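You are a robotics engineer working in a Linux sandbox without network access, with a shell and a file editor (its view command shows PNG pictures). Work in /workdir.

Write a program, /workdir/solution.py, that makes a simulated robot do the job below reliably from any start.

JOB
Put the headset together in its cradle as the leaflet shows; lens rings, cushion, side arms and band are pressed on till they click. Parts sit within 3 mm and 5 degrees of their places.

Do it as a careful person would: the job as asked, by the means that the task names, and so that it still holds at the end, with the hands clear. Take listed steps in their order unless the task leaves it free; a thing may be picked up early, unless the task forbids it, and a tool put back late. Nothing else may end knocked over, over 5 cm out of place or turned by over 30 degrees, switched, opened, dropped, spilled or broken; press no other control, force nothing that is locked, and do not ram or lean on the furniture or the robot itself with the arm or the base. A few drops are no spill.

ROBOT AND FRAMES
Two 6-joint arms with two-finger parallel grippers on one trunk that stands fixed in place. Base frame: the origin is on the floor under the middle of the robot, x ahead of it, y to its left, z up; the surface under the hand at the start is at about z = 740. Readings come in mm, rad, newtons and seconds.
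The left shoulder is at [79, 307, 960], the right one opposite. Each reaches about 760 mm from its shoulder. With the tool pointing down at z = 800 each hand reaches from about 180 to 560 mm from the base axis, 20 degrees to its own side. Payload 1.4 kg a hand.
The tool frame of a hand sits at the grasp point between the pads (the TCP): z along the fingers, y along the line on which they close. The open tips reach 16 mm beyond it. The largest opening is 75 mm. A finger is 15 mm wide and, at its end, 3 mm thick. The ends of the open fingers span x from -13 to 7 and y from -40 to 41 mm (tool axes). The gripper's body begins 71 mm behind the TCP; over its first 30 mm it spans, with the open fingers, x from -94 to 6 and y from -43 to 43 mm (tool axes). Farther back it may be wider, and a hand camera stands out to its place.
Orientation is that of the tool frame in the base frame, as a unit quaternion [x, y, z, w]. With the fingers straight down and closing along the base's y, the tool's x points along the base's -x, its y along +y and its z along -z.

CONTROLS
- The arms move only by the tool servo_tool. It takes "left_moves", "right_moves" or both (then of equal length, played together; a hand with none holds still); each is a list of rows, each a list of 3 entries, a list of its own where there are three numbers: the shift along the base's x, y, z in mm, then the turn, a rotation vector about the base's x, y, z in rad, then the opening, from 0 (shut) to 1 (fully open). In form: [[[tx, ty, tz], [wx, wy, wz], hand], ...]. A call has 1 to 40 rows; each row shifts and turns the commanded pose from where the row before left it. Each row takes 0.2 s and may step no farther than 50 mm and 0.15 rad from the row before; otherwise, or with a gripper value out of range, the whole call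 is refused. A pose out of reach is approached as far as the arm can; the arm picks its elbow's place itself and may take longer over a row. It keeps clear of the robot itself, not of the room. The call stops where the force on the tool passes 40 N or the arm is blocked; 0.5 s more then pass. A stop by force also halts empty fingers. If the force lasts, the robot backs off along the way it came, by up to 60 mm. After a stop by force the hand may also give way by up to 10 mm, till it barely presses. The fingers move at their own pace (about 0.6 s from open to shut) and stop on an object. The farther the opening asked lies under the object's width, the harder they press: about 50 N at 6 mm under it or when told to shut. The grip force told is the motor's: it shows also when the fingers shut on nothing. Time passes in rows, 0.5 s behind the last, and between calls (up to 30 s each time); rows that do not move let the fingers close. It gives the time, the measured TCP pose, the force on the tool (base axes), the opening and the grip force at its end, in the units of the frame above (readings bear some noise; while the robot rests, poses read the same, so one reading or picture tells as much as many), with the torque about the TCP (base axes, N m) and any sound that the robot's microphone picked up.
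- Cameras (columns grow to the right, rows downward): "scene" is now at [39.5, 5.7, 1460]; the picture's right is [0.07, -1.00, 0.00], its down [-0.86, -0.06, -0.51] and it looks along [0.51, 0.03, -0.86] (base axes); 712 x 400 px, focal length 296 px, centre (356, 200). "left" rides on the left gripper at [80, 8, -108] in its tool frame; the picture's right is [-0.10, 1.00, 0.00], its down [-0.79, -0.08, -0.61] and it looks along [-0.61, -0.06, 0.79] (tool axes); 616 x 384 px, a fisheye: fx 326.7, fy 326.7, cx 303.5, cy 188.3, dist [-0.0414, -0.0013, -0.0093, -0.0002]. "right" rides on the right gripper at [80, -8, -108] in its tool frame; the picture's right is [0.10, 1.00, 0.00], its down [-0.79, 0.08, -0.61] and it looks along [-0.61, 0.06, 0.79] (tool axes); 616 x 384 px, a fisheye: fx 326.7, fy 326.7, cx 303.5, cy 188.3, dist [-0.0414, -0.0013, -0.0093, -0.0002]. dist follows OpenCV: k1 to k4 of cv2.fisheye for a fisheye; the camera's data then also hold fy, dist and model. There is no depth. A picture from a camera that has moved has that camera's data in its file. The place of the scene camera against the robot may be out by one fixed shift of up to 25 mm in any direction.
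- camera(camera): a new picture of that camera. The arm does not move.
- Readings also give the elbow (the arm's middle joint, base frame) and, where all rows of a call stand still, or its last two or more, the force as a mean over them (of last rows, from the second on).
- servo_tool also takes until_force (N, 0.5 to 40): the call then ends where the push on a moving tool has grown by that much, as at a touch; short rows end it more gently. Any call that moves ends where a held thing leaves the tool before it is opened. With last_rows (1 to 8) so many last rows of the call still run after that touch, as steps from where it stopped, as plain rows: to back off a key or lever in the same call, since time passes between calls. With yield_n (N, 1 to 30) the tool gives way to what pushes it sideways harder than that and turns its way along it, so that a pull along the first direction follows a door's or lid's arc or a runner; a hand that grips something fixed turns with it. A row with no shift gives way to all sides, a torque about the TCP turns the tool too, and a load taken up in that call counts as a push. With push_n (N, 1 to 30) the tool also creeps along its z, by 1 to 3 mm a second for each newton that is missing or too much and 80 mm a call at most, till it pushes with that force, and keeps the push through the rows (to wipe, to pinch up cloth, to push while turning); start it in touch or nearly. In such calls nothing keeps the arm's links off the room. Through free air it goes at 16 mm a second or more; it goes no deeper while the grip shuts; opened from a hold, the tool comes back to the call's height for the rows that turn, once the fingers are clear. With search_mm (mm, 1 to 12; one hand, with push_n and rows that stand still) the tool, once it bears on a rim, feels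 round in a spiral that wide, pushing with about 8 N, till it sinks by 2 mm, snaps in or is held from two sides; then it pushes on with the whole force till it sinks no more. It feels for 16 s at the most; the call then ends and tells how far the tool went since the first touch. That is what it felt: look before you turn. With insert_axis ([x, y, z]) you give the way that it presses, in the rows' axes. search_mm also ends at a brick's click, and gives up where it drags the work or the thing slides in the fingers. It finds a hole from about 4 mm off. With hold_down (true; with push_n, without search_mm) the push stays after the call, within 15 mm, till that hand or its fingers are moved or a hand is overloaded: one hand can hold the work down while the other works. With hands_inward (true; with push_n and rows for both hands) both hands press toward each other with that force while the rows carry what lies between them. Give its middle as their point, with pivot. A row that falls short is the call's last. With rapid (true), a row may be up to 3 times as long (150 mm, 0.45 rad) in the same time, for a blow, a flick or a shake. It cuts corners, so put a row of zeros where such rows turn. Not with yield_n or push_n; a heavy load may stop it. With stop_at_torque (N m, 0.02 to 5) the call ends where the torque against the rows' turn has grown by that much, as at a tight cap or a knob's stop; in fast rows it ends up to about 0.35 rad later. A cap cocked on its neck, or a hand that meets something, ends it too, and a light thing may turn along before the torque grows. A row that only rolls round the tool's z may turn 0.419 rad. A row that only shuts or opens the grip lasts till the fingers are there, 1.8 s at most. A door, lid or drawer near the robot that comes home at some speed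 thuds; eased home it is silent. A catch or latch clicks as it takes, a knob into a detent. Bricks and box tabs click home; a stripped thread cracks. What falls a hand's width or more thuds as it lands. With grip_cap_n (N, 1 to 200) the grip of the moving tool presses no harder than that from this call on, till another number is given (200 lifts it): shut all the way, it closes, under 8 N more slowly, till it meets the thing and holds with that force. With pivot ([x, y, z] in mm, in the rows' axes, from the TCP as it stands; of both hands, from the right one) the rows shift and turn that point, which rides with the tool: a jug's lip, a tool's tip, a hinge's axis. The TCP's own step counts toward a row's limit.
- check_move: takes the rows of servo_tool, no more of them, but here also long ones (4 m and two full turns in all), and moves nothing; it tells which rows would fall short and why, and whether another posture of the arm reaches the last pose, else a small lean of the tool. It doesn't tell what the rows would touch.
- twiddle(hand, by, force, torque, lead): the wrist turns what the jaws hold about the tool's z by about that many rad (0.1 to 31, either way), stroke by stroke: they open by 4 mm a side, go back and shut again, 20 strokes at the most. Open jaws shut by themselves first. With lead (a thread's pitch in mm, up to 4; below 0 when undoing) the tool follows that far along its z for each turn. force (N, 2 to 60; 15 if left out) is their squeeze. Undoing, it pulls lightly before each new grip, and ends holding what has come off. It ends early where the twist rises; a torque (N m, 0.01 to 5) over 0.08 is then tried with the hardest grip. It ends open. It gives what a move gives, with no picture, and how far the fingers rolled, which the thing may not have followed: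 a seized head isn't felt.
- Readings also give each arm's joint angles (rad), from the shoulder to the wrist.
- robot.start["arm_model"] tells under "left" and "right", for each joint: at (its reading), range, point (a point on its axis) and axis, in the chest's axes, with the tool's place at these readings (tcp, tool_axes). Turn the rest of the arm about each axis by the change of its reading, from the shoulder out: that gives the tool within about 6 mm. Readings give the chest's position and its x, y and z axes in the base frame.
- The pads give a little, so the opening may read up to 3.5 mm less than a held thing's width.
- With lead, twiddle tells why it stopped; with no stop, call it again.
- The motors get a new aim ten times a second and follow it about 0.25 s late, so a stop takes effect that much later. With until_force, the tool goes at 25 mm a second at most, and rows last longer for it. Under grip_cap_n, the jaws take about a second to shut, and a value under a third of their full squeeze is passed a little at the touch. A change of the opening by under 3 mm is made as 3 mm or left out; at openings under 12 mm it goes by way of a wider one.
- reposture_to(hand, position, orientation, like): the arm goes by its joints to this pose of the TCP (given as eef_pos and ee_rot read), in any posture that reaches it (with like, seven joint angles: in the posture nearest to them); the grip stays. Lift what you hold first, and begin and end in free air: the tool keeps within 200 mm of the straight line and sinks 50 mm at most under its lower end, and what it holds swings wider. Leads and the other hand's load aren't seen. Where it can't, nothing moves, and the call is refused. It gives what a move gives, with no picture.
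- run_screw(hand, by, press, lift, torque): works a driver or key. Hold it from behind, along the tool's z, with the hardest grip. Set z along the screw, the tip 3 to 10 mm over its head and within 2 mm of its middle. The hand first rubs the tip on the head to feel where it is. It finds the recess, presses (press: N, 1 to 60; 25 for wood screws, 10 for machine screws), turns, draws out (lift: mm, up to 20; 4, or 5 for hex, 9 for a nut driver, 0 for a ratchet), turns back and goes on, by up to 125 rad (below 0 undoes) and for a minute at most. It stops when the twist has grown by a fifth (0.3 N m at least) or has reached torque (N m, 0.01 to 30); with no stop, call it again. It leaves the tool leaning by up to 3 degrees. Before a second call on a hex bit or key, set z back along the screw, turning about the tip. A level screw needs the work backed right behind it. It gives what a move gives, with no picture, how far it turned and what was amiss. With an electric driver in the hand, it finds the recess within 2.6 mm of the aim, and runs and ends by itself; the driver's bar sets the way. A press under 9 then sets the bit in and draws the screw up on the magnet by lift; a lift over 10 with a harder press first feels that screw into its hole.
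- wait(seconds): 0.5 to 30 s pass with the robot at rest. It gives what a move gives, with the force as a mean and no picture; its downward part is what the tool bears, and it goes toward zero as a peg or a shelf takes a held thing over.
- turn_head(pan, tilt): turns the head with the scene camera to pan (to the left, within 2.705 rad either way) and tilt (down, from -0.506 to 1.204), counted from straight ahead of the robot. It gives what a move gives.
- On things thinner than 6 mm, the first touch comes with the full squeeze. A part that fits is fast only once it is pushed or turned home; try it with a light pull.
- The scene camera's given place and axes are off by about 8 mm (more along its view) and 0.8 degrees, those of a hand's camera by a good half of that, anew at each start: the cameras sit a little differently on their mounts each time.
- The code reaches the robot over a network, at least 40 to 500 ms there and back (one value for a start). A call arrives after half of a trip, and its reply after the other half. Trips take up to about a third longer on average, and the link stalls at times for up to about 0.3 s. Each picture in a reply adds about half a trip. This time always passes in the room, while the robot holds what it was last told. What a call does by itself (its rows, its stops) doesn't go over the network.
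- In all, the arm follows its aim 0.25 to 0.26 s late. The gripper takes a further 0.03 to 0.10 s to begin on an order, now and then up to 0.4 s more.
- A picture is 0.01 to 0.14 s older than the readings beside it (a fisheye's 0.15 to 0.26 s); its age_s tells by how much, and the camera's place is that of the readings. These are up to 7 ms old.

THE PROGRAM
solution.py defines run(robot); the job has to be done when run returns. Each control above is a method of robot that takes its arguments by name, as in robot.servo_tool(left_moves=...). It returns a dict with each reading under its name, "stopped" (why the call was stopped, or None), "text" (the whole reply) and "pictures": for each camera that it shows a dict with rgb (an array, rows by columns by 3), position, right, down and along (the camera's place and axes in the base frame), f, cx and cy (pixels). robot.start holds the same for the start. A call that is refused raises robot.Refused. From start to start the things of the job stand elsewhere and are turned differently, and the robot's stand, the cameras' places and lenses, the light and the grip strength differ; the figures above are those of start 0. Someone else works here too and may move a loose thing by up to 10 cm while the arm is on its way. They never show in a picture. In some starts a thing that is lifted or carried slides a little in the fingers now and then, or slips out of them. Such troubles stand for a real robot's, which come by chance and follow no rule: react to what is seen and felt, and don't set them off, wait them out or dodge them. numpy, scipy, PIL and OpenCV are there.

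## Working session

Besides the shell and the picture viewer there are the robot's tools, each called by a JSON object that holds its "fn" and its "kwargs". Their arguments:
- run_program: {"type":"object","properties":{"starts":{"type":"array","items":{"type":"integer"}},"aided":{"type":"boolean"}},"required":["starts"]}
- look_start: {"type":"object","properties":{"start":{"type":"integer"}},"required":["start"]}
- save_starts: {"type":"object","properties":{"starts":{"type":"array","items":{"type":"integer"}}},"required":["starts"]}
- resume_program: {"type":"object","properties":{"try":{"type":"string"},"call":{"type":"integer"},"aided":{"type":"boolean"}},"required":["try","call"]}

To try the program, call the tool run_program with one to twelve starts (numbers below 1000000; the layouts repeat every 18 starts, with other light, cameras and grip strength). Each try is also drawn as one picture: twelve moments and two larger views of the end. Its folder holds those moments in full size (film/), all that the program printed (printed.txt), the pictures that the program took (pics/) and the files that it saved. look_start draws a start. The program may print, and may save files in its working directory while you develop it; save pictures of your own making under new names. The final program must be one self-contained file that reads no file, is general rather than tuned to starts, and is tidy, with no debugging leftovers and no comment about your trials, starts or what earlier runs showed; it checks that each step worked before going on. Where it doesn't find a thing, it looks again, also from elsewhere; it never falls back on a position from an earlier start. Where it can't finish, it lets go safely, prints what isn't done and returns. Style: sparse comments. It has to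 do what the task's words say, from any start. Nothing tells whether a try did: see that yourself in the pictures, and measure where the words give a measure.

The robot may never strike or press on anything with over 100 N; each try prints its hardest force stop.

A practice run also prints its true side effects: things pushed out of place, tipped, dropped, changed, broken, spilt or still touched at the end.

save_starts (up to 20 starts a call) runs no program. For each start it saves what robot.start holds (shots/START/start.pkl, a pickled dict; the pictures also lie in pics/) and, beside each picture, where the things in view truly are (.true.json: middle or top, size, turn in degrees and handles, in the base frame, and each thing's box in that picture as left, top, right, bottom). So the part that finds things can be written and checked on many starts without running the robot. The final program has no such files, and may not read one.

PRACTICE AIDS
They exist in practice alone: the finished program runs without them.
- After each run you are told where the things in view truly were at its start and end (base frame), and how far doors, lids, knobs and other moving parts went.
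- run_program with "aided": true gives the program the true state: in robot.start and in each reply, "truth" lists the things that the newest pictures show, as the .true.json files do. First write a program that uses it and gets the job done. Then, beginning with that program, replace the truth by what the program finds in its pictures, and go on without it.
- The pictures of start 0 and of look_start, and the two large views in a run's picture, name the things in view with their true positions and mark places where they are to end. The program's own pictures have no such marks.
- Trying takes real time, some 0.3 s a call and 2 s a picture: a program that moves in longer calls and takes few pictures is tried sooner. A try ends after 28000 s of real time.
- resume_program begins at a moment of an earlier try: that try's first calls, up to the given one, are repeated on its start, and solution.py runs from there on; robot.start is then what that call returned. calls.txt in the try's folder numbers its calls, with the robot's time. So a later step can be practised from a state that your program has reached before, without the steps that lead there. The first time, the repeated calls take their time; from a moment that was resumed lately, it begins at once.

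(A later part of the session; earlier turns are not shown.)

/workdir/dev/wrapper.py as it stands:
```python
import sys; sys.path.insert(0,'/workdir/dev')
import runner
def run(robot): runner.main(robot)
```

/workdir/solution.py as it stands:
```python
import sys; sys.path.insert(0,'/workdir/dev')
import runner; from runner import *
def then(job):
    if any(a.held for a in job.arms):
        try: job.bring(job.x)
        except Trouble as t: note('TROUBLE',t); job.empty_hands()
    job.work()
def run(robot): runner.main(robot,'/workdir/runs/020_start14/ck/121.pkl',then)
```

View /workdir/pics/s.png

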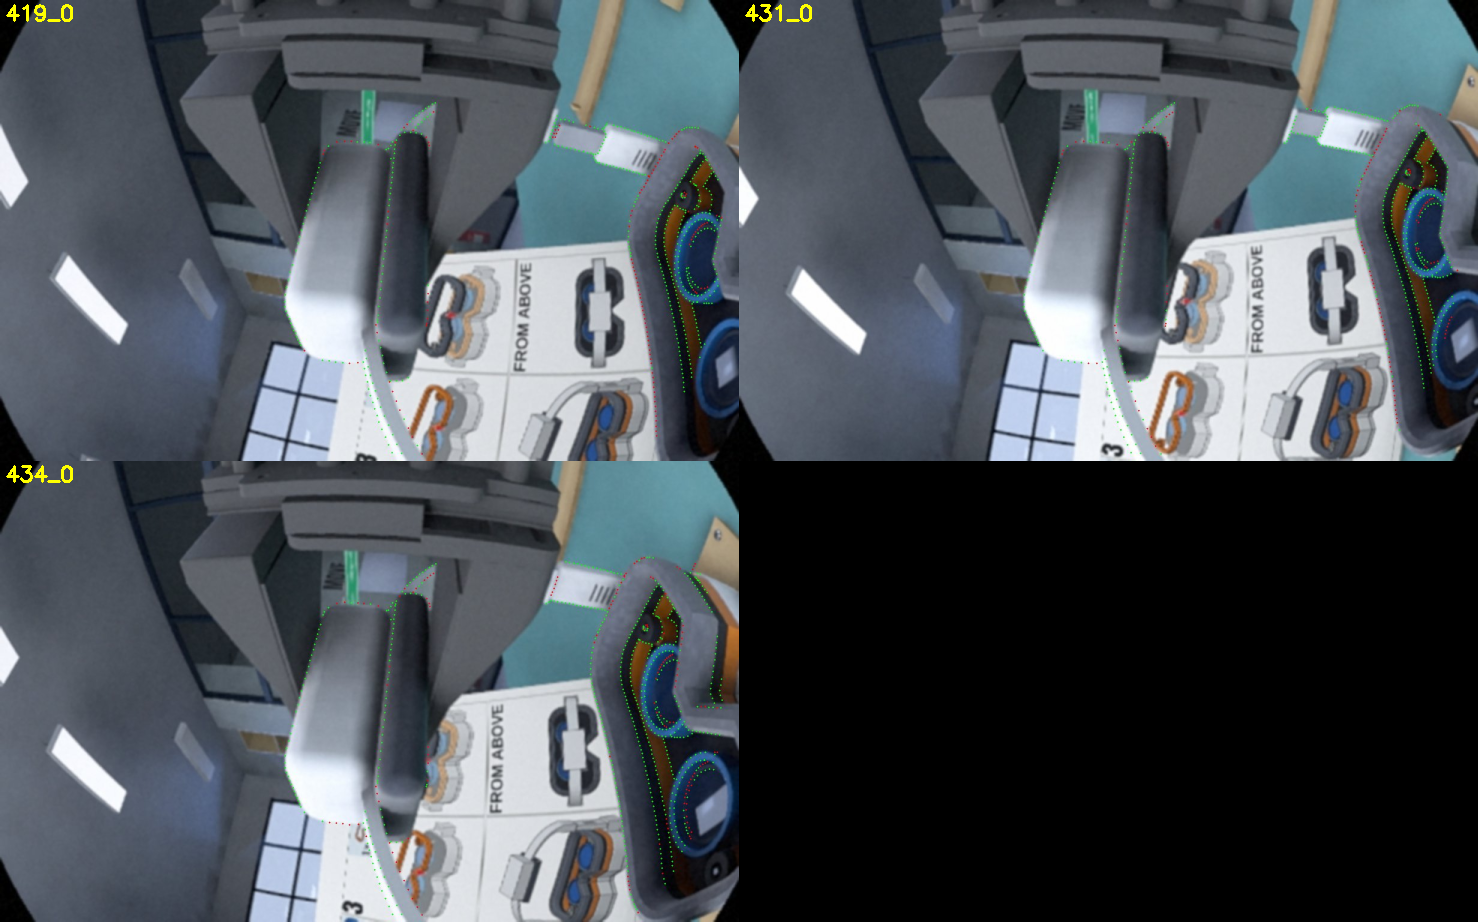

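```bash
cd /workdir && cp dev/wrapper.py solution.py && wc -l src/*.py && cat src/a_base.py src/d_arm.py
```

```text
  129 src/a_base.py
  225 src/b_shapes.py
  338 src/c_vision.py
  304 src/d_arm.py
  114 src/e_plan.py
  734 src/f_job.py
 1844 total
"""Puts the headset together in its cradle: lens rings, spacer, cushion, side arms, band."""
import re
from collections import defaultdict, namedtuple
from itertools import chain, product

import cv2
import numpy as np
from scipy.linalg import block_diag
from scipy.spatial.transform import Rotation

TABLE = 740.0
UP = np.array([0, 0, 1.])
DEG = np.pi / 180
SCALE = np.repeat([1, 100], 3)


class Trouble(Exception):
    pass


class Dropped(Trouble):
    pass


def note(*args):
    pass


# ---------------------------------------------------------------- poses

def unit(v):
    return v / np.maximum(np.linalg.norm(v, axis=-1, keepdims=True), 1e-12)


def norm(v):
    return np.linalg.norm(v, axis=-1)


def shift(x, y=None, z=None):
    p = np.asarray(x, float) if y is None else np.stack(np.broadcast_arrays(x, y, z), -1)
    T = np.zeros(p.shape[:-1] + (4, 4)) + np.eye(4)
    T[..., :3, 3] = p
    return T


def turn(axis, angle):
    i, j = {'x': (1, 2), 'y': (2, 0), 'z': (0, 1)}[axis]
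    T = np.zeros(np.shape(angle) + (4, 4)) + np.eye(4)
    T[..., i, i] = T[..., j, j] = np.cos(angle)
    T[..., j, i] = np.sin(angle)
    T[..., i, j] = -np.sin(angle)
    return T


def pose(position, rotation):
    T = shift(position)
    T[..., :3, :3] = rotation.as_matrix()
    return T


def inv(T):
    return np.linalg.inv(T)


def apply(T, points):
    return points @ np.swapaxes(T[..., :3, :3], -1, -2) + (T[:3, 3] if T.ndim == 2 else T[..., None, :3, 3])


def gap(A, B):
    """The shift and the turn, in base axes, that take pose A to pose B."""
    R = B[..., :3, :3] @ np.swapaxes(A[..., :3, :3], -1, -2)
    return np.concatenate([B[..., :3, 3] - A[..., :3, 3], Rotation.from_matrix(R).as_rotvec()], -1)


def nudge(T, e):
    out = shift(T[..., :3, 3] + e[..., :3])
    out[..., :3, :3] = Rotation.from_rotvec(e[..., 3:]).as_matrix() @ T[..., :3, :3]
    return out


def turned(covariance, T):
    R = block_diag(T[:3, :3], T[:3, :3])
    return R @ covariance @ R.T


def spread(mm, degrees, T=np.eye(4)):
    """Covariance of a pose, from its deviations along and about the axes of T."""
    return turned(np.diag(np.r_[np.broadcast_to(mm, 3), np.broadcast_to(degrees, 3) * DEG] ** 2), T)


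# ---------------------------------------------------------------- kinematics

UPPER, FORE, KINK, JUT, DROP = 264.0, 252.2, 0.2402, 20.0, 73.8
TOOL = turn('y', np.pi) @ shift(44.4, 0, 166.5)
LOW = np.array([-1.7, -1.536, KINK, -1.536, -1.536, -2.059])
HIGH = np.array([1.7, 2.059, 3.05, 1.536, 1.536, 2.059])


def links(q):
    """Frames of the six joints and the tool, from the shoulder; q is signed alike for both arms."""
    frames = [turn('z', q[..., 0])]
    for reach, axis, angle in [(shift(JUT, 0, 0), 'y', q[..., 1]), (shift(0, 0, UPPER), 'y', q[..., 2] - KINK),
                               (shift(0, 0, FORE), 'y', q[..., 3] + KINK - np.pi),
                               (shift(0, 0, -DROP), 'x', q[..., 4]), (np.eye(4), 'z', q[..., 5])]:
        frames.append(frames[-1] @ reach @ turn(axis, angle))
    return frames + [frames[-1] @ TOOL]


def joints(T):
    """Inverse of links; out of reach, the elbow angle comes out under its limit."""
    W = T @ inv(TOOL)
    az = np.arctan2(W[..., 1, 3], W[..., 0, 3])
    W = turn('z', -az) @ W
    pitch = np.arctan2(W[..., 0, 2], W[..., 2, 2])
    x, z = W[..., 0, 3] + DROP * np.sin(pitch) - JUT, W[..., 2, 3] + DROP * np.cos(pitch)
    c = (x * x + z * z - UPPER ** 2 - FORE ** 2) / (2 * UPPER * FORE)
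    bend = np.arccos(np.clip(c, -1, 1))
    lift = np.arctan2(x, z) - np.arctan2(FORE * np.sin(bend), UPPER + FORE * np.cos(bend))
    return np.stack([az, lift, bend + KINK - np.maximum(c - 1, 0), np.pi + pitch - lift - bend - KINK,
                     -np.arcsin(np.clip(W[..., 1, 2], -1, 1)), np.arctan2(W[..., 1, 0], W[..., 1, 1])], -1)


def jacobian(q):
    frames = links(q)
    columns = []
    for F, k in zip(frames, (2, 1, 1, 1, 0, 2)):
        axis = F[..., :3, k]
        columns.append(np.concatenate([np.cross(axis, frames[-1][..., :3, 3] - F[..., :3, 3]), axis], -1))
    return np.stack(columns, -1)
from c_vision import *
#CUT

# ---------------------------------------------------------------- arms

OPEN = 75.0
PARK = np.array([1.3, -0.2, 1.75, 1.45, 0, 0])
MOUNT = {'left': pose([80, 7.9, -107.6], Rotation.from_rotvec([-0.496, -0.548, 1.603])),
         'right': pose([80, -7.9, -107.6], Rotation.from_rotvec([-0.534, -0.485, 1.417]))}

# The true tool is off its reading by joint offsets and a shift, by a part that varies with posture, and by play.
OFFSET_DOUBT = np.diag(np.r_[np.array([2.5, 1, 1.2, 2, 2.2, 2]) * DEG, 15, 15, 3] ** 2)
BEND_DOUBT, PLAY_DOUBT = spread(2.5, 0.5), spread(0.9, 0.2)

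# The joints' stiffness (N mm per rad), and how far friction leaves them behind their command (rad).
STIFFNESS = np.array([80, 80, 80, 10, 10, 10]) * 1e3
DRAG = np.array([3, 11, 8, 7, 6, 6]) / 1e3


def nearness(a, b):
    return np.exp(-0.5 * (((a[:, None] - b) / [0.9, 0.5, 0.6, 0.8, 0.8, 1.2]) ** 2).sum(-1))


def finger_points(width):
    z = np.array([15.5, 12, 8.5, 5, 1.5, -2, -6, -10, -15, -25, -37, -49, -60])
    back, inner, outer = (np.interp(z, FINGER[:, 0], FINGER[:, k]) for k in (1, 2, 3))
    front = np.full(len(z), 6.6)
    rows = [(front, inner), (front, outer), (back, inner), (back, inner + 2.8), ((front + back) / 2, (inner + outer) / 2 + 1.4)]
    one = np.vstack([np.c_[x, y + width / 2, z] for x, y in rows])
    return np.vstack([one, one * [1, -1, 1]])


# Spheres (x, y, z, radius) round the gripper's body, its camera and the wrist.
HAND = np.array([(x, y, -82, 17) for x in (-80, -56, -32, -8) for y in (-32, -11, 11, 32)] +
                [(-44, 0, -125, 45), (-44, 0, -165, 42), (15, 0, -120, 20), (50, 0, -120, 20), (88, 0, -119, 27)])


def ramp(a, b):
    rows = int(max(norm(gap(links(a)[-1], links(b)[-1])[:3]) / 25, np.abs(b - a).sum() / 0.12)) + 2
    return np.linspace(a, b, rows + 1)[1:]


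class Arm:
    def __init__(self, robot, name):
        self.robot, self.name, self.sign = robot, name, 1 if name == 'left' else -1
        axis = robot.start['arm_model'][name]['point'][0]
        self.shoulder = shift(np.add(robot.start['chest position'], [axis[0], axis[1], 0]))
        self.park = PARK * [self.sign, 1, 1, 1, 1, 1]
        self.tool = Body(None, np.eye(4))
        self.eye = Body(None, MOUNT[name], self.tool)
        self.offsets, self.sightings, self.held = np.zeros(9), [], None
        self.opening, self.width, self.sounds = OPEN, -9., []
        self.held_width, self.held_doubt = 0., None
        self.read(robot.start)
        self.command, self.sag = self.q, np.zeros(6)
        self.lens = Picture(robot.start['pictures'][name], self.eye)
        rays = self.lens.rays(np.stack(np.meshgrid(*map(np.arange, self.lens.size)), -1))
        depth = cast(self.eye.pose[:3, 3], rays.reshape(-1, 3), [self.tool])[0].reshape(rays.shape[:2])
        clear = np.isinf(depth) & (rays @ self.eye.pose[:3, 2] > 0.62)
        self.window = cv2.erode(clear.astype(np.uint8), np.ones((31, 31)), borderValue=0)

    def read(self, reply):
        self.reply = reply
        angles = np.delete(reply[self.name + '_joint angles'], 2) - [0, 0, 0, 0, np.pi / 2, 0]
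        self.q = angles * [-self.sign, 1, 1, 1, self.sign, self.sign]
        self.tool.pose = nudge(self.forward(self.q), self.bend(self.q))
        if abs(reply[self.name + '_width'] - self.width) > 0.2:
            self.width = reply[self.name + '_width']
            self.tool.mesh = Mesh(hand_solids(self.width, self.sign), 1.5)

    def forward(self, q):
        return shift(self.offsets[6:]) @ self.shoulder @ links(q + self.offsets[:6])[-1]

    def solve(self, T):
        return joints(inv(shift(self.offsets[6:]) @ self.shoulder) @ T) - self.offsets[:6]

    def aim(self, T):
        return self.solve(nudge(T, -self.bend(self.solve(T))))

    def sensitivity(self, Q):
        J = jacobian(Q + self.offsets[:6])
        return np.concatenate([J, np.broadcast_to(np.eye(6, 3), (len(Q), 6, 3))], -1).reshape(-1, 9)

    def bend(self, q):
        if not self.sightings:
            return np.zeros(6)
        near = nearness(q[None], np.array([s[0] for s in self.sightings]))[0]
        return BEND_DOUBT @ (near @ self.weights) + near[-1] ** 4 * PLAY_DOUBT @ self.weights[-1]

    def kernel(self, Q):
        J = self.sensitivity(Q)
        return J @ OFFSET_DOUBT @ J.T + np.kron(nearness(Q, Q), BEND_DOUBT) + np.kron(np.eye(len(Q)), PLAY_DOUBT)

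    def doubt(self):
        """Covariance of the tool's true pose where the arm now stands."""
        K = self.kernel(np.array([self.q] + [s[0] for s in self.sightings]))
        return K[:6, :6] - K[:6, 6:] @ self.gain @ K[6:, :6] if self.sightings else K

    def learn(self, weight, pull):
        """Takes in a sighting of the tool's true pose, as in Gaussian process regression."""
        self.sightings = self.sightings[-59:] + [(self.q, self.tool.pose, weight, pull)]
        Q, seen, weights, pulls = (np.array(x) for x in zip(*self.sightings))
        W = block_diag(*weights)
        for _ in range(2):
            J = self.sensitivity(Q)
            spreader = inv(W @ self.kernel(Q) + np.eye(len(W)))
            alpha = spreader @ (W @ (gap(self.forward(Q), seen).ravel() + J @ self.offsets) + pulls.ravel())
            self.offsets = OFFSET_DOUBT @ J.T @ alpha
        self.gain, self.weights = spreader @ W, alpha.reshape(-1, 6)
        self.read(self.reply)

    def grip_doubt(self, scale, mm=2.5, degrees=3):
        """Covariance, in the tool's axes, of where a slip between the pads may leave the held part."""
        lever = np.eye(6)
        lever[:3, 3:] = np.cross(self.held.local[:3, 3], np.eye(3))
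        return scale ** 2 * lever @ spread([mm, 1, mm], [2.3, degrees, 2]) @ lever.T

    def spheres(self, q, width):
        """Spheres round the fingers, then round the rest of the hand and the arm, for many postures."""
        frames = [shift(self.offsets[6:]) @ self.shoulder @ F for F in links(q + self.offsets[:6])]
        fingers = finger_points(width)
        shoulder, elbow, wrist = (frames[k][..., None, :3, 3] for k in (1, 2, 3))
        t = np.linspace(0, 1, 6)[:, None]
        centres = [apply(frames[-1], np.vstack([fingers, HAND[:, :3]])), elbow + t * (wrist - elbow),
                   shoulder + t[2:5] * (elbow - shoulder)]
        return np.concatenate(centres, -2), np.r_[np.zeros(len(fingers)), HAND[:, 3], np.full(9, 45)]

    def send(self, commands, **options):
        """Commands these joint angles, one set to a row; tells whether the arm could follow them."""
        for i in range(0, len(commands), 40):
            T = links(np.vstack([self.command, commands[i:i + 40]]))[-1]
            rows = [[e[:3].tolist(), e[3:].tolist(), self.opening / OPEN] for e in gap(T[:-1], T[1:])]
            self.read(self.robot.servo_tool(**{self.name + '_moves': rows}, **options))
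            self.sounds += re.findall('snap|pop', str(self.reply.get('heard')))
            if 'heard' in self.reply['text']: note('  heard', self.reply['heard'])
            short = self.reply['stopped'] or 'out of reach' in self.reply['text']
            if short: note('  !!', self.name, [l[:150] for l in self.reply['text'].split('\n') if 'out of reach' in l], self.reply['stopped'], self.width)
            self.command = self.q if short else commands[i:i + 40][-1]
            if self.held and self.width < 0.45 * self.held_width:
                raise Dropped(f'the {self.held.kind.name} slipped out of the fingers')
            if short:
                return False
        return True

    def push(self, command, rocking=0., then=None):
        """Eases to a command, rocks the wrist about it, which frees a part that binds, and eases on to another."""
        t = np.arange(1, 13 * (rocking > 0))[:, None] * np.pi / 6
        rows = [ramp(self.command, command),
                command + rocking * (np.sin(2 * t) * [0, 0, 0, 1, 0, 0] + np.sin(t) * [0, 0, 0, 0, 0.8, 0])]
        return self.send(np.vstack(rows if then is None else rows + [ramp(command, then), then, then]))

    def play(self, path):
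        """Runs the arm through these postures in free air, leading each joint by its friction."""
        path, start = np.array(path), self.q
        way, lead = np.diff(np.vstack([start, path]), axis=0), []
        for k in range(len(path)):
            moving = np.abs(way[max(k - 2, 0):k + 1].sum(0)) > 0.002
            lead.append(np.where(moving, DRAG * np.sign(way[max(k - 2, 0):k + 1].sum(0)), lead[-1] if lead else 0))
        fade = np.maximum(1 - np.arange(1, len(path) + 1) / min(len(path), 4), 0)[:, None]
        done = self.send(path + self.sag + lead + fade * (self.command - start - self.sag))
        if done:
            self.sag = self.sag + 0.4 * (lead[-1] != 0) * np.clip(path[-1] - self.q, -0.05, 0.05)
        return done

    def rezero(self):
        """In free air the command is within friction of the posture, wherever an earlier stop has left it."""
        self.command = self.q + np.clip(self.command - self.sag - self.q, -1.5 * DRAG, 1.5 * DRAG)
        self.sag = np.zeros(6)

    def line(self, T, step=8.):
        e = gap(self.tool.pose, T)
        n = int(max(norm(e[:3]) / step, norm(e[3:]) / 0.06)) + 1
        return self.play([self.aim(nudge(self.tool.pose, e * t)) for t in np.arange(1, n + 1) / n])

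    def settle(self, T, points, tolerance, slack=1.5, tries=5):
        """Works against the joints' friction till these points of the tool are where pose T puts them."""
        for k in range(tries + 1):
            miss = apply(T, points) - apply(self.tool.pose, points)
            low = miss[:, 2].mean()
            note('     settle', miss.mean(0), self.sag * 1000)
            if norm(miss[:, :2]).max() < tolerance and np.abs(miss[:, 2]).max() < slack:
                return True
            if k == tries or not self.line(shift(0, 0, -low * (abs(low) < slack / 2)) @ T):
                return False

    def leaning(self, T, force, point):
        """The command at which the tool, held up at pose T, presses with this force on a point."""
        q = self.aim(T)
        wrench = np.r_[force, np.cross(point - T[:3, 3], force)]
        return q + self.sag + wrench @ jacobian(q + self.offsets[:6]) / STIFFNESS

    def lift(self, height):
        """Raises the held part. One that binds in its guides is rocked out under a light, straight pull, or left."""
        start, sag = self.tool.pose, self.sag
        self.line(shift(0, 0, height) @ start, 5)
        for _ in range(6):
            risen = self.tool.pose[2, 3] - start[2, 3]
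            if risen > height - 11:
                return True
            note('   binds', risen, self.reply[self.name + '_contact_force'])
            self.sag = sag
            self.push(self.leaning(shift(0, 0, max(risen, 0) + 8) @ start, 2 * UP, self.held.pose[:3, 3]), 0.025)
        self.push(self.aim(start) + sag)
        return False

    def grip(self, opening, rows=1, **options):
        self.opening = float(np.clip(opening, 0, OPEN))
        return self.send(np.tile(self.command, (rows, 1)), **options)


def room(q):
    """How far postures are from the nearest joint limit, in rad."""
    return np.minimum(q - LOW - [0, 0, 0.3, 0, 0, 0], HIGH - q).min(-1)


def strain(q):
    """A cost for postures near the limits, a stretched arm above all."""
    return 0.15 / (np.maximum(room(q), 0) + 0.1) + 0.5 / np.maximum(q[..., 2] - KINK, 0.1) ** 2


def box_distance(points, T, size):
    d = np.abs(apply(inv(T), points)) - (size[0] - size[3], size[1] - size[3], size[2])
    side = norm(np.maximum(d[..., :2], 0)) + np.minimum(np.maximum(d[..., 0], d[..., 1]), 0) - size[3]
    return np.hypot(np.maximum(side, 0), np.maximum(d[..., 2], 0)) + np.minimum(np.maximum(side, d[..., 2]), 0)


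BENCH = box(150, 430, 0, 905)


class Obstacles:
    """The table, the robot's bench, things, and the other arm in some postures. The fingers may touch one thing."""

    def __init__(self, things, other=None, postures=None, touch=None):
        self.boxes = [(b.pose @ T, size, b is touch) for b in things for T, size in b.kind.boxes] + [(*BENCH, False)]
        self.balls = np.zeros((0, 4))
        if other:
            centres, radii = other.spheres(np.atleast_2d(other.q if postures is None else postures), other.width)
            keep = (radii > 0) | (np.arange(len(radii)) % 3 == 0)
            self.balls = np.vstack([np.c_[c[keep], np.maximum(radii[keep], 5)] for c in centres])

    def distance(self, points, radii=0., fingers=0, pad=0., floor=True):
        """The least distance of each set of spheres, of which the first few are fingers; exact up to 60 mm."""
        radii = np.broadcast_to(radii, points.shape[1])
        least = np.minimum((points[..., 2] - radii).min(1) - TABLE * floor, 60)
        low, high = (points - radii[:, None]).min(1), (points + radii[:, None]).max(1)

        def near(middle, extent):
            return np.flatnonzero(norm(np.maximum(np.maximum(low - middle, middle - high) - extent, 0)) < least)

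        for T, size, touched in self.boxes:
            i, k = near(T[:3, 3], np.abs(T[:3, :3]) @ size[:3]), fingers * touched
            least[i] = np.minimum(least[i], (box_distance(points[i, k:], T, size) - radii[k:]).min(1, initial=60))
        for ball in self.balls:
            i = near(ball[:3], ball[3] + pad)
            least[i] = np.minimum(least[i], (norm(points[i] - ball[:3]) - radii).min(1) - ball[3] - pad)
        return least

    def clearance(self, arm, q, width, load=None):
        centres, radii = arm.spheres(q, width)
        least = self.distance(centres, radii, (radii == 0).sum(), 50)
        own = norm(centres[:, :-9] - arm.shoulder[:3, 3]) - radii[:-9] - 70
        if load is not None:
            least = np.minimum(least, self.distance(apply(arm.forward(q), load), pad=15))
        return np.minimum(least, own.min(1))


def route(arm, goal, obstacles, margin):
    """Postures, one to a row, that lead to the goal clear of the obstacles, slowly where they are near."""
    load = arm.held and apply(arm.held.local, arm.held.mesh.P[::len(arm.held.mesh.P) // 120 + 1])
    width = max(arm.width, arm.opening)
    ends = obstacles.clearance(arm, np.array([arm.q, goal]), width, load)

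    def within(p, q):
        return np.clip(p, np.minimum(q, LOW + 0.1), np.maximum(q, HIGH - 0.1))

    def lifted(q, a):
        return within(q + a * np.array([0, -1, 0.25, 0.75, 0, 0]), q)

    def dense(corners, step):
        Q = np.vstack([np.linspace(a, b, 40) for a, b in zip(corners, corners[1:])])
        e = gap(*(lambda T: (T[:-1], T[1:]))(links(Q)[-1]))
        s = np.r_[0, np.cumsum(np.maximum(norm(e[:, :3]), 280 * norm(e[:, 3:])) + 1e-9)]
        t = np.linspace(0, s[-1], int(s[-1] / step) + 2)
        return np.stack([np.interp(t, s, x) for x in Q.T], -1), t

    def backed(q, mm):
        return within(joints(links(q)[-1] @ shift(0, 0, -mm)), q)

    rng = np.random.default_rng(0)
    lifts = (0, 0.08, 0.16, 0.3, 0.5)
    ways = [[arm.q, backed(arm.q, c), lifted(backed(arm.q, c), a), lifted(backed(goal, d), b), backed(goal, d), goal]
            for a in lifts for b in lifts for c in (0, 70) for d in (0, 70)]
    ways.sort(key=lambda way: np.abs(np.diff(way, axis=0)).sum())
    for k, way in enumerate(2 * ways):
        via = lifted((arm.q + goal) / 2, rng.uniform(0, 0.7)) + rng.normal(size=6) * (0.1 + k / 500)
        ways.append(way[:3] + [np.clip(via, LOW + 0.4, HIGH - 0.1)] + way[3:])
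    for way in ways:
        Q, s = dense(way, 12)
        clear = obstacles.clearance(arm, Q, width, load)
        if (clear >= np.minimum(margin, np.minimum(ends[0] + 0.15 * s, ends[1] + 0.15 * (s[-1] - s)) - 1)).all():
            pace = np.minimum(np.clip(0.7 * clear, 7, 36), 10 + 0.5 * np.minimum(s, s[-1] - s))
            time = np.r_[0, np.cumsum(np.diff(s) / np.minimum(pace[1:], pace[:-1]))]
            rows = np.linspace(0, time[-1], int(time[-1]) + 2)[1:]
            return np.stack([np.interp(rows, time, x) for x in Q.T], -1)
```

```bash
cd /workdir && sed -n 1,420p src/f_job.py
```

```text
from e_plan import *
#CUT

# ---------------------------------------------------------------- the table and what is on it

STANDING = np.eye(4)
LIES = {SIDE_ARM: [shift(0, 0, 4.4) @ turn('y', np.pi / 2) @ shift(0, 0, -60)],
        BAND: [STANDING, shift(0, 0, 19.5) @ turn('x', 80.5 * DEG) @ shift(0, 0, -54)]}
EVERYWHERE = [(x, y) for x in np.arange(220, 900, 64) for y in np.arange(-704, 750, 64)]
HEAD_VIEWS = [(0, 1), (0.4, 0.9), (-0.4, 0.9)]
PATCHES = [(560, -250), (540, 300), (380, -200), (380, 200), (500, -480), (500, 520)]


def around(body, radius):
    steps = np.arange(-4, 5) * 56.
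    return [body.middle[:2] + (x, y) for x in steps for y in steps if np.hypot(x, y) <= radius]


def overlap(a, b):
    points = apply(a.pose, a.mesh.P[::5])
    return np.mean(np.min([box_distance(points, b.pose @ T, size) for T, size in b.kind.boxes], 0) < 1) > 0.25


def flat(T, kind):
    """The nearest pose in which a thing of this kind rests on the table."""
    lie = max(LIES.get(kind, [STANDING]), key=lambda lie: (T @ inv(lie))[2, 2])
    A = T @ inv(lie)
    return shift(*A[:2, 3], TABLE) @ turn('z', np.arctan2(A[1, 0], A[0, 0])) @ lie


def resting(body, mm=6, degrees=3):
    """Covariance of the pose of a thing on the table; the band may stand with one end on its rest."""
    if body.kind is BAND:
        return spread([mm, mm, 3], [0.5, 2, degrees], body.pose) if body.pose[2, 2] > 0.9 else spread([mm, mm, 2], degrees)
    return spread([mm, mm, 0.2], [0.1, 0.1, degrees])


def find(picture, kind, spots, scene, doubt):
    """The pose at which a thing of this kind best explains the picture, or None."""
    best, origin = (1. if kind is RING else 1.25, None), picture.eye.pose[:3, 3]

    def possible(body):
        sight = apply(body.pose, body.mesh.P[::len(body.mesh.P) // 20]) - origin
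        hidden = cast(origin, unit(sight), scene)[0] < norm(sight)
        return hidden.mean() < 0.7 and not any(b.kind and overlap(body, b) for b in scene)

    for lie in LIES.get(kind, [STANDING]):
        bodies = [(merit, Body(kind, T)) for merit, T in scan(picture, kind, lie, spots) if merit > 0.5]
        for merit, body in [x for x in bodies if possible(x[1])][:3]:
            start = body.pose
            for shaken in (False, True):
                if shaken:
                    body.pose = start
                    jiggle([Outline(picture, body, scene + [body])], body, doubt, start)
                fit = Fit({body: doubt})
                for reaches in ((7, 5, 3), (2, 2)):
                    outline = Outline(picture, body, scene + [body])
                    fit.refine([outline], reaches)
                share, count = support([outline])
                note('   find', kind.name, round(merit, 2), round(share, 2), int(count), body.pose[:3, 3])
                if count > 10 and merit + share > best[0]:
                    best = merit + share, body.pose
    return best[1]


class Bench:
    """What the robot knows of the things on the table, and how it looks at them and moves among them."""

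    def __init__(self, robot):
        self.robot = robot
        self.arms = [Arm(robot, 'left'), Arm(robot, 'right')]
        self.things, self.seats, self.cradle, self.visor = [], {}, None, None
        self.unseen = [FULL_CRADLE, LEAFLET, SPACER, CUSHION, BAND, FULL_BLOCK, REST, RING, RING]
        self.head_error = np.eye(4)

    def other(self, arm):
        return self.arms[arm is self.arms[0]]

    def nearest(self, body):
        return min(self.arms, key=lambda arm: norm(body.middle - arm.shoulder[:3, 3]))

    def anchors(self):
        return [b for b in self.things if self.cradle in b.chain()]

    def scene(self, *without):
        return [b for b in self.things if not any(x in without for x in b.chain())] + [a.tool for a in self.arms]

    def obstacles(self, arm):
        return Obstacles([b for b in self.things if b is not arm.held], self.other(arm))

    def go(self, arm, goal, margin=28):
        path = route(arm, goal, self.obstacles(arm), margin)
        if path is None:
            return False
        arm.rezero()
        if not arm.play(path):
            raise Trouble(f'the {arm.name} arm was stopped on its way')
        return True

    def travel(self, arm, goal):
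        if not (self.go(arm, goal) or self.go(arm, goal, 14)):
            raise Trouble(f'no free way for the {arm.name} arm')

    def park(self, arm):
        if np.abs(arm.q - arm.park).max() > 0.15:
            self.travel(arm, arm.park)

    def picture(self, arm):
        return Picture(self.robot.camera(camera=arm.name)['pictures'][arm.name], arm.eye)

    def head_pictures(self):
        for pan, tilt in HEAD_VIEWS:
            for arm in self.arms:
                self.park(arm)
            self.robot.turn_head(pan=pan, tilt=tilt)
            data = self.robot.camera(camera='scene')['pictures']['scene']
            given = pose(data['position'], Rotation.from_matrix(np.c_[data['right'], data['down'], data['along']]))
            yield Picture(data, Body(None, self.head_error, Body(None, given)))

    def hand_pictures(self):
        for x, y in PATCHES:
            arm = self.arms[y < 0]
            self.park(self.other(arm))
            if self.view(arm, level(oblong(110, 130), TABLE, (x, y)), (340, 400), lambda ahead: -8 * ahead[:, 2]):
                yield self.picture(arm)

    def discover(self, picture):
        """Adds the things not seen so far that show in this picture."""
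        found = []
        for kind in list(self.unseen):
            T = find(picture, kind, EVERYWHERE, self.scene(), spread([4, 4, 8], [0.7, 0.7, 4]))
            if T is not None:
                self.unseen.remove(kind)
                body = Body({FULL_BLOCK: BLOCK, FULL_CRADLE: CRADLE}.get(kind, kind), T)
                found.append(body)
                self.things.append(body)
                if kind is FULL_CRADLE:
                    self.cradle, self.visor = body, Body(VISOR, np.eye(4), body)
                    self.things.append(self.visor)
                if kind is FULL_BLOCK:
                    self.things += [Body(SIDE_ARM, slot, body) for slot in SLOTS]
        for body in found:
            body.pose = flat(body.pose, body.kind)
        return found

    def survey(self):
        for picture in self.head_pictures():
            doubt = {b: resting(b, 15, 5) for b in self.discover(picture)}
            fit = align([picture], self.things, self.scene(), {picture.eye: spread(14, 0.8), **doubt})
            self.head_error = picture.eye.local
            self.seen([picture], fit.outlines)
            note('survey', [k.name for k in self.unseen], *['%.2f' % fit.support([b])[0] for b in self.things])
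            if not self.unseen:
                break
        if not self.cradle:
            raise Trouble('the cradle was not found')
        for arm in self.arms:
            self.calibrate(arm)
        for picture in self.hand_pictures() if self.unseen else ():
            self.discover(picture)
            if not self.unseen:
                break

    def seen(self, pictures, outlines):
        pass

    def doubts(self, arms, targets, loaded=None):
        doubt = {arm.tool: arm.doubt() + (arm is loaded) * spread(3, 0.8) for arm in arms}
        for b in targets:
            if b is self.cradle:
                continue
            if b is self.visor:
                doubt[b] = spread([0.5, 0.5, 0.1], [0.05, 0.05, 0.3])
            elif b in self.seats:
                b.local, doubt[b] = self.seats[b], spread(0.25, 0.2)
            elif b.parent is None:
                doubt[b] = resting(b)
            elif b.parent and b.parent.kind:
                doubt[b] = spread(0.4, [0.8, 0.8, 1.5])
        for arm in arms:
            if arm.held:
                doubt[arm.held] = turned(arm.held_doubt + arm.grip_doubt(0.12), arm.tool.pose)
        return doubt

    def study(self, pictures, arms, sought=None, loaded=None):
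        """Fits the hands and the things near them to the hands' pictures, and learns how the arms are off."""
        targets = [b for b in self.things if b.kind is not LEAFLET and
                   min(norm(b.middle - p.eye.pose[:3, 3]) for p in pictures) < 480]
        doubt = {**self.doubts(arms, targets, loaded), **(sought or {})}
        hunts = [(arm.tool, 3 * doubt[arm.tool], [p], self.anchors()) for arm, p in zip(arms, pictures)]
        hunts += [(b, 2 * doubt[b], pictures, [b]) for b in sought or ()]
        holders = [arm for arm in arms if arm.held]
        for arm in holders:
            hunts += [(arm.held, turned(slid, arm.tool.pose), pictures, [arm.held])
                      for slid in (arm.grip_doubt(1), arm.grip_doubt(1, 6, 10))]
            hunts += [(arm.tool, 3 * doubt[arm.tool], [p], [arm.held]) for p in pictures if p.eye is not arm.eye]
        before = {b: b.local for b in doubt}
        fit = align(pictures, targets, self.scene(), doubt, hunts)
        self.seen(pictures, fit.outlines)
        note('  study', {b.kind.name[:6]: ' '.join('%.2f/%d' % fit.support([b], [p]) for p in pictures) for b in targets if fit.support([b])[1] > 9 and (b.parent or b is self.cradle)},
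             *[gap(before[a.tool], a.tool.pose) / [1, 1, 1, DEG, DEG, DEG] for a in arms])
        for arm in holders:
            arm.held_doubt = turned(fit.doubt(arm.held), inv(arm.tool.pose))
        for arm, lesson in [(arm, fit.lesson(arm.tool)) for arm in arms if arm is not loaded]:
            arm.learn(*lesson)
        return fit

    def view(self, arm, points, distances=(220, 270), merit=lambda ahead: 0., without=None):
        arm.opening = OPEN
        blockers = Obstacles([b for b in self.things if b is not without], self.other(arm))
        return any(self.go(arm, q) for q in viewpoints(arm, points, self.obstacles(arm), blockers, distances, merit)[:4])

    def calibrate(self, arm):
        """Finds how the camera sits on the hand, from the fingers, and how the arm is off, from the visor."""
        arm.opening = 40.
        self.travel(arm, arm.solve(shift(340, 330 * arm.sign, 960) @ turn('y', -0.15) @ DOWN))
        picture, doubt = self.picture(arm), spread([3, 3, 5], 0.2, arm.eye.pose)

        def fingers():
            outline = Outline(picture, arm.tool, [arm.tool])
            return [outline.only(outline.open & (outline.points[:, 2] > -55) & (outline.points[:, 0] > -55))]

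        fit = Fit({arm.eye: doubt})
        jiggle(fingers(), arm.eye, doubt, arm.eye.pose)
        for reaches in ((6, 4), (3, 2, 2)):
            fit.refine(fingers(), reaches)
        self.seen([picture], fingers())
        note('mount', arm.name, gap(MOUNT[arm.name], arm.eye.local) / [1, 1, 1, DEG, DEG, DEG], *support(fingers()))
        corners = apply(self.visor.pose, level(oblong(100, 50), 40))
        base = unit((self.visor.middle - arm.shoulder[:3, 3]) * [1, 1, 0])
        for swing, steep, distance in ((0, 0.9, 300), (0.6, 0.6, 240), (-0.6, 0.6, 240)):
            wish = apply(turn('z', swing), base * np.cos(steep)) - UP * np.sin(steep)
            if not self.view(arm, corners, [distance], lambda ahead: 15 * ahead @ wish):
                continue
            picture = self.picture(arm)
            if not arm.sightings:
                T = find(picture, FULL_CRADLE, around(self.visor, 85), [arm.tool], spread([8, 8, 12], [3, 3, 4]))
                if T is None:
                    continue
                arm.tool.pose = self.visor.pose @ inv(T) @ arm.tool.pose
            self.study([picture], [arm])
        note('offsets', arm.offsets[:6] / DEG, arm.offsets[6:])
        self.park(arm)

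    def refind(self, picture, part, spots):
        """Looks for a part, or the block that it stands in, and moves it to where it shows."""
        if part.parent is self.visor:
            part.ride(None)
        body = part.parent or part
        kind = body.kind
        if body is not part:
            riders = [moved(s, b.local) for b in self.things if b.parent is body for s in b.kind.solids]
            kind = Kind(kind.name, kind.solids + riders, [], kind.tone, 1)
        T = find(picture, kind, spots, self.scene(body), spread([3, 3, 4], [1.5, 1.5, 4]))
        if T is not None:
            note('  refound', kind.name, T[:3, 3] - body.pose[:3, 3])
            body.pose = flat(T, kind)
        return T is not None

    def inspect(self, part, arm, distances=(220, 270), radius=130):
        self.park(self.other(arm))
        if not self.view(arm, apply(part.pose, part.mesh.P[::len(part.mesh.P) // 12]), distances, without=part):
            return False
        picture = self.picture(arm)
        if part.parent is not self.visor and not self.refind(picture, part, around(part, radius)):
            return False
        return self.study([picture], [arm]).support([part])[0] > 0.55

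    def locate(self, part, arm):
        """Finds a part exactly: near where it was, or else by looking over the whole table."""
        if self.inspect(part, arm) or self.inspect(part, arm, (300, 350), 230):
            return
        for picture in chain(self.head_pictures(), self.hand_pictures()):
            if self.refind(picture, part, EVERYWHERE):
                if self.inspect(part, self.nearest(part)):
                    return
        raise Trouble(f'the {part.kind.name} was not found')


# ---------------------------------------------------------------- putting a part on

class Fitting:
    """Puts the held part on its seat while the other hand's camera watches."""

    def __init__(self, bench, plan):
        self.bench, self.arm, self.helper, self.part = bench, plan.arm, bench.other(plan.arm), plan.part
        self.handling, self.base, self.final = HANDLING[self.part.kind], plan.base, plan.final
        self.seat = min(plan.place @ self.part.kind.alike,
                        key=lambda T: norm(gap(self.base.pose @ T @ inv(self.part.local), plan.aim)[3:]))
        self.engage = 18 if self.base.kind is BLOCK else self.handling.engage
        self.clicks = plan.final and self.part.kind is not SPACER
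        self.watchers, self.lookouts = [self.arm], []

    def goal(self, height=0.):
        return shift(0, 0, height) @ self.base.pose @ self.seat

    def above(self, height):
        return self.goal(height) @ inv(self.part.local)

    def miss(self):
        """How far the part's guides are beside their places, and how high the highest is."""
        off = apply(self.part.pose, self.handling.guides) - apply(self.goal(), self.handling.guides)
        return norm(off[:, :2]).max(), off[:, 2].max()

    def show(self):
        return gap(self.goal(), self.part.pose) / [1, 1, 1, DEG, DEG, DEG]

    def look(self, loaded=False):
        """Tells whether the pictures fix the part's pose."""
        pictures = [self.bench.picture(arm) for arm in self.watchers]
        before = self.part.local
        fit = self.bench.study(pictures, self.watchers, loaded=self.arm if loaded else None)
        shares = [fit.support([self.part], [p]) for p in pictures]
        blur = fit.blur(self.part, self.handling.guides, self.base)
        note('   seen', self.show(), ' '.join('%.2f/%d' % s for s in shares), 'blur', blur, gap(before, self.part.local) / [1, 1, 1, DEG, DEG, DEG])
        sure = fit.support([self.part])[0] > 0.6 and all(share > 0.4 or count < 25 for share, count in shares)
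        return sure and blur < (3 if self.part.kind is BAND else 1.6) + loaded

    def plan_lookouts(self):
        """Postures for the watching hand, those first whose pictures would tell most."""
        bench, arm, helper, part, handling = self.bench, self.arm, self.helper, self.part, self.handling
        postures = [arm.aim(T) for T in (self.above(handling.hover), self.above(0), withdrawn(part.kind, self.above(0)))]
        marks = np.vstack([apply(self.goal(h), handling.guides) for h in (self.engage - 25, self.engage, handling.hover + 15)] +
                          [self.base.middle + 25 * UP])
        Q = viewpoints(helper, marks, Obstacles(bench.things, arm, postures),
                       Obstacles([b for b in bench.things if b is not part], arm, postures[:2]),
                       (200, 250, 300, 360), lambda ahead: 0.)[:36]
        anchors, scene, poses = [b for b in bench.things if self.base.chain()[-1] in b.chain()], bench.scene(), (arm.tool.pose, helper.tool.pose)
        doubt = {**bench.doubts(bench.arms, anchors), helper.tool: spread(3, 0.6), part: turned(arm.grip_doubt(1), arm.tool.pose)}
        helper.tool.mesh = Mesh(hand_solids(OPEN, helper.sign), 5)
        cost = 0.05 * np.arange(len(Q))
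        for height in (handling.hover, self.engage + 4):
            arm.tool.pose, fit = self.above(height), Fit(doubt)
            own = fit.foresee([Outline(arm.lens, b, scene) for b in anchors + [part]])
            for k, q in enumerate(Q):
                helper.tool.pose = helper.forward(q)
                fit.evidence = own + fit.foresee([Outline(helper.lens, b, scene) for b in anchors + [part]])
                cost[k] += 8 * np.log(fit.blur(part, handling.guides, self.base)) + 0.3 * strain(q)
        arm.tool.pose, helper.tool.pose = poses
        helper.width = -9.
        note('  lookouts', len(Q), np.argsort(cost)[:4], np.sort(cost)[:4]); self.costs = np.sort(cost)
        return list(Q[np.argsort(cost)])

    def watch(self):
        """Takes the watching hand to its next posture."""
        self.helper.opening = OPEN
        while self.lookouts:
            if self.bench.go(self.helper, self.lookouts.pop(0)):
                self.watchers = [self.arm, self.helper]
                note('  watching', apply(inv(self.goal()), self.helper.eye.pose[:3, 3]))
                break

    def sight(self):
        """Finds how the part sits in the fingers, and levels it if it has turned in them."""
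        part = self.part
        for attempt in range(5):
            if not self.look():
                self.watch()
                continue
            obstacles = Obstacles([b for b in self.bench.things if b is not part])
            if norm(gap(self.goal(), part.pose)[3:]) < 8 * DEG:
                return
            if np.isinf(rate_tools(self.arm, part.kind, self.above(0)[None, None], np.r_[self.arm.width], obstacles, 8, 20)):
                raise Trouble(f'the {part.kind.name} has turned too far in the fingers')
            self.arm.line(self.above(self.handling.hover), 5)
        raise Trouble(f'the {part.kind.name} could not be made out in the hand')

    def leaning(self, height, force, aside=0.):
        T = nudge(self.goal(height), np.r_[np.broadcast_to(aside, 2), 0, 0, 0, 0])
        note('   lean', height, force, self.show(), self.arm.reply[self.arm.name + '_contact_force'])
        return self.arm.leaning(T @ inv(self.part.local), -force * UP, T[:3, 3])

    def land(self):
        arm, engage = self.arm, self.engage
        guides = apply(self.part.local, self.handling.guides)
        arm.line(self.above(engage + 7), 5)
        arm.settle(self.above(engage + 7), guides, 2, 3, 2)
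        self.sight()
        arm.settle(self.above(engage + 4.5), guides, 1, 2.5, 4)
        note('   before', self.show())
        sag = arm.sag
        arm.line(self.above(engage - 6), 2)
        arm.sag = sag
        arm.push(arm.command, 0.015)

    def lower(self):
        """Works the part down as far as it goes without force; False if it isn't in its guides."""
        force, last = 2, np.inf
        for _ in range(6):
            sure = self.look(loaded=True)
            beside, height = self.miss()
            if not sure or beside > 3.5 or height > self.engage - 1.2:
                return False
            if height < 3:
                return True
            force += 4 * (height > last - 2)
            if force > 12:
                return False
            last, aside = height, -3 * gap(self.goal(), self.part.pose)[:2] * (height > self.engage - 5)
            for _ in range(4):
                self.arm.push(self.leaning(max(height - 7, 0), force, aside), 0.02)
                before, height, aside = height, self.miss()[1], 0.
                if height < 3 or height > before - 3:
                    break
        return False

    def press(self):
        for force in (3,) if not self.clicks else (21,) if self.part.kind is CUSHION else (21, 27, 33):
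            self.arm.push(self.leaning(0, force), 0.03, self.leaning(0, 0.5))
            if self.arm.sounds:
                break

    def release(self):
        arm, part = self.arm, self.part
        arm.held = None
        arm.grip(arm.width + 8)
        note('  opened', self.show())
        part.parent, part.local = self.base, self.seat
        arm.line(withdrawn(part.kind, arm.tool.pose), 6)
```

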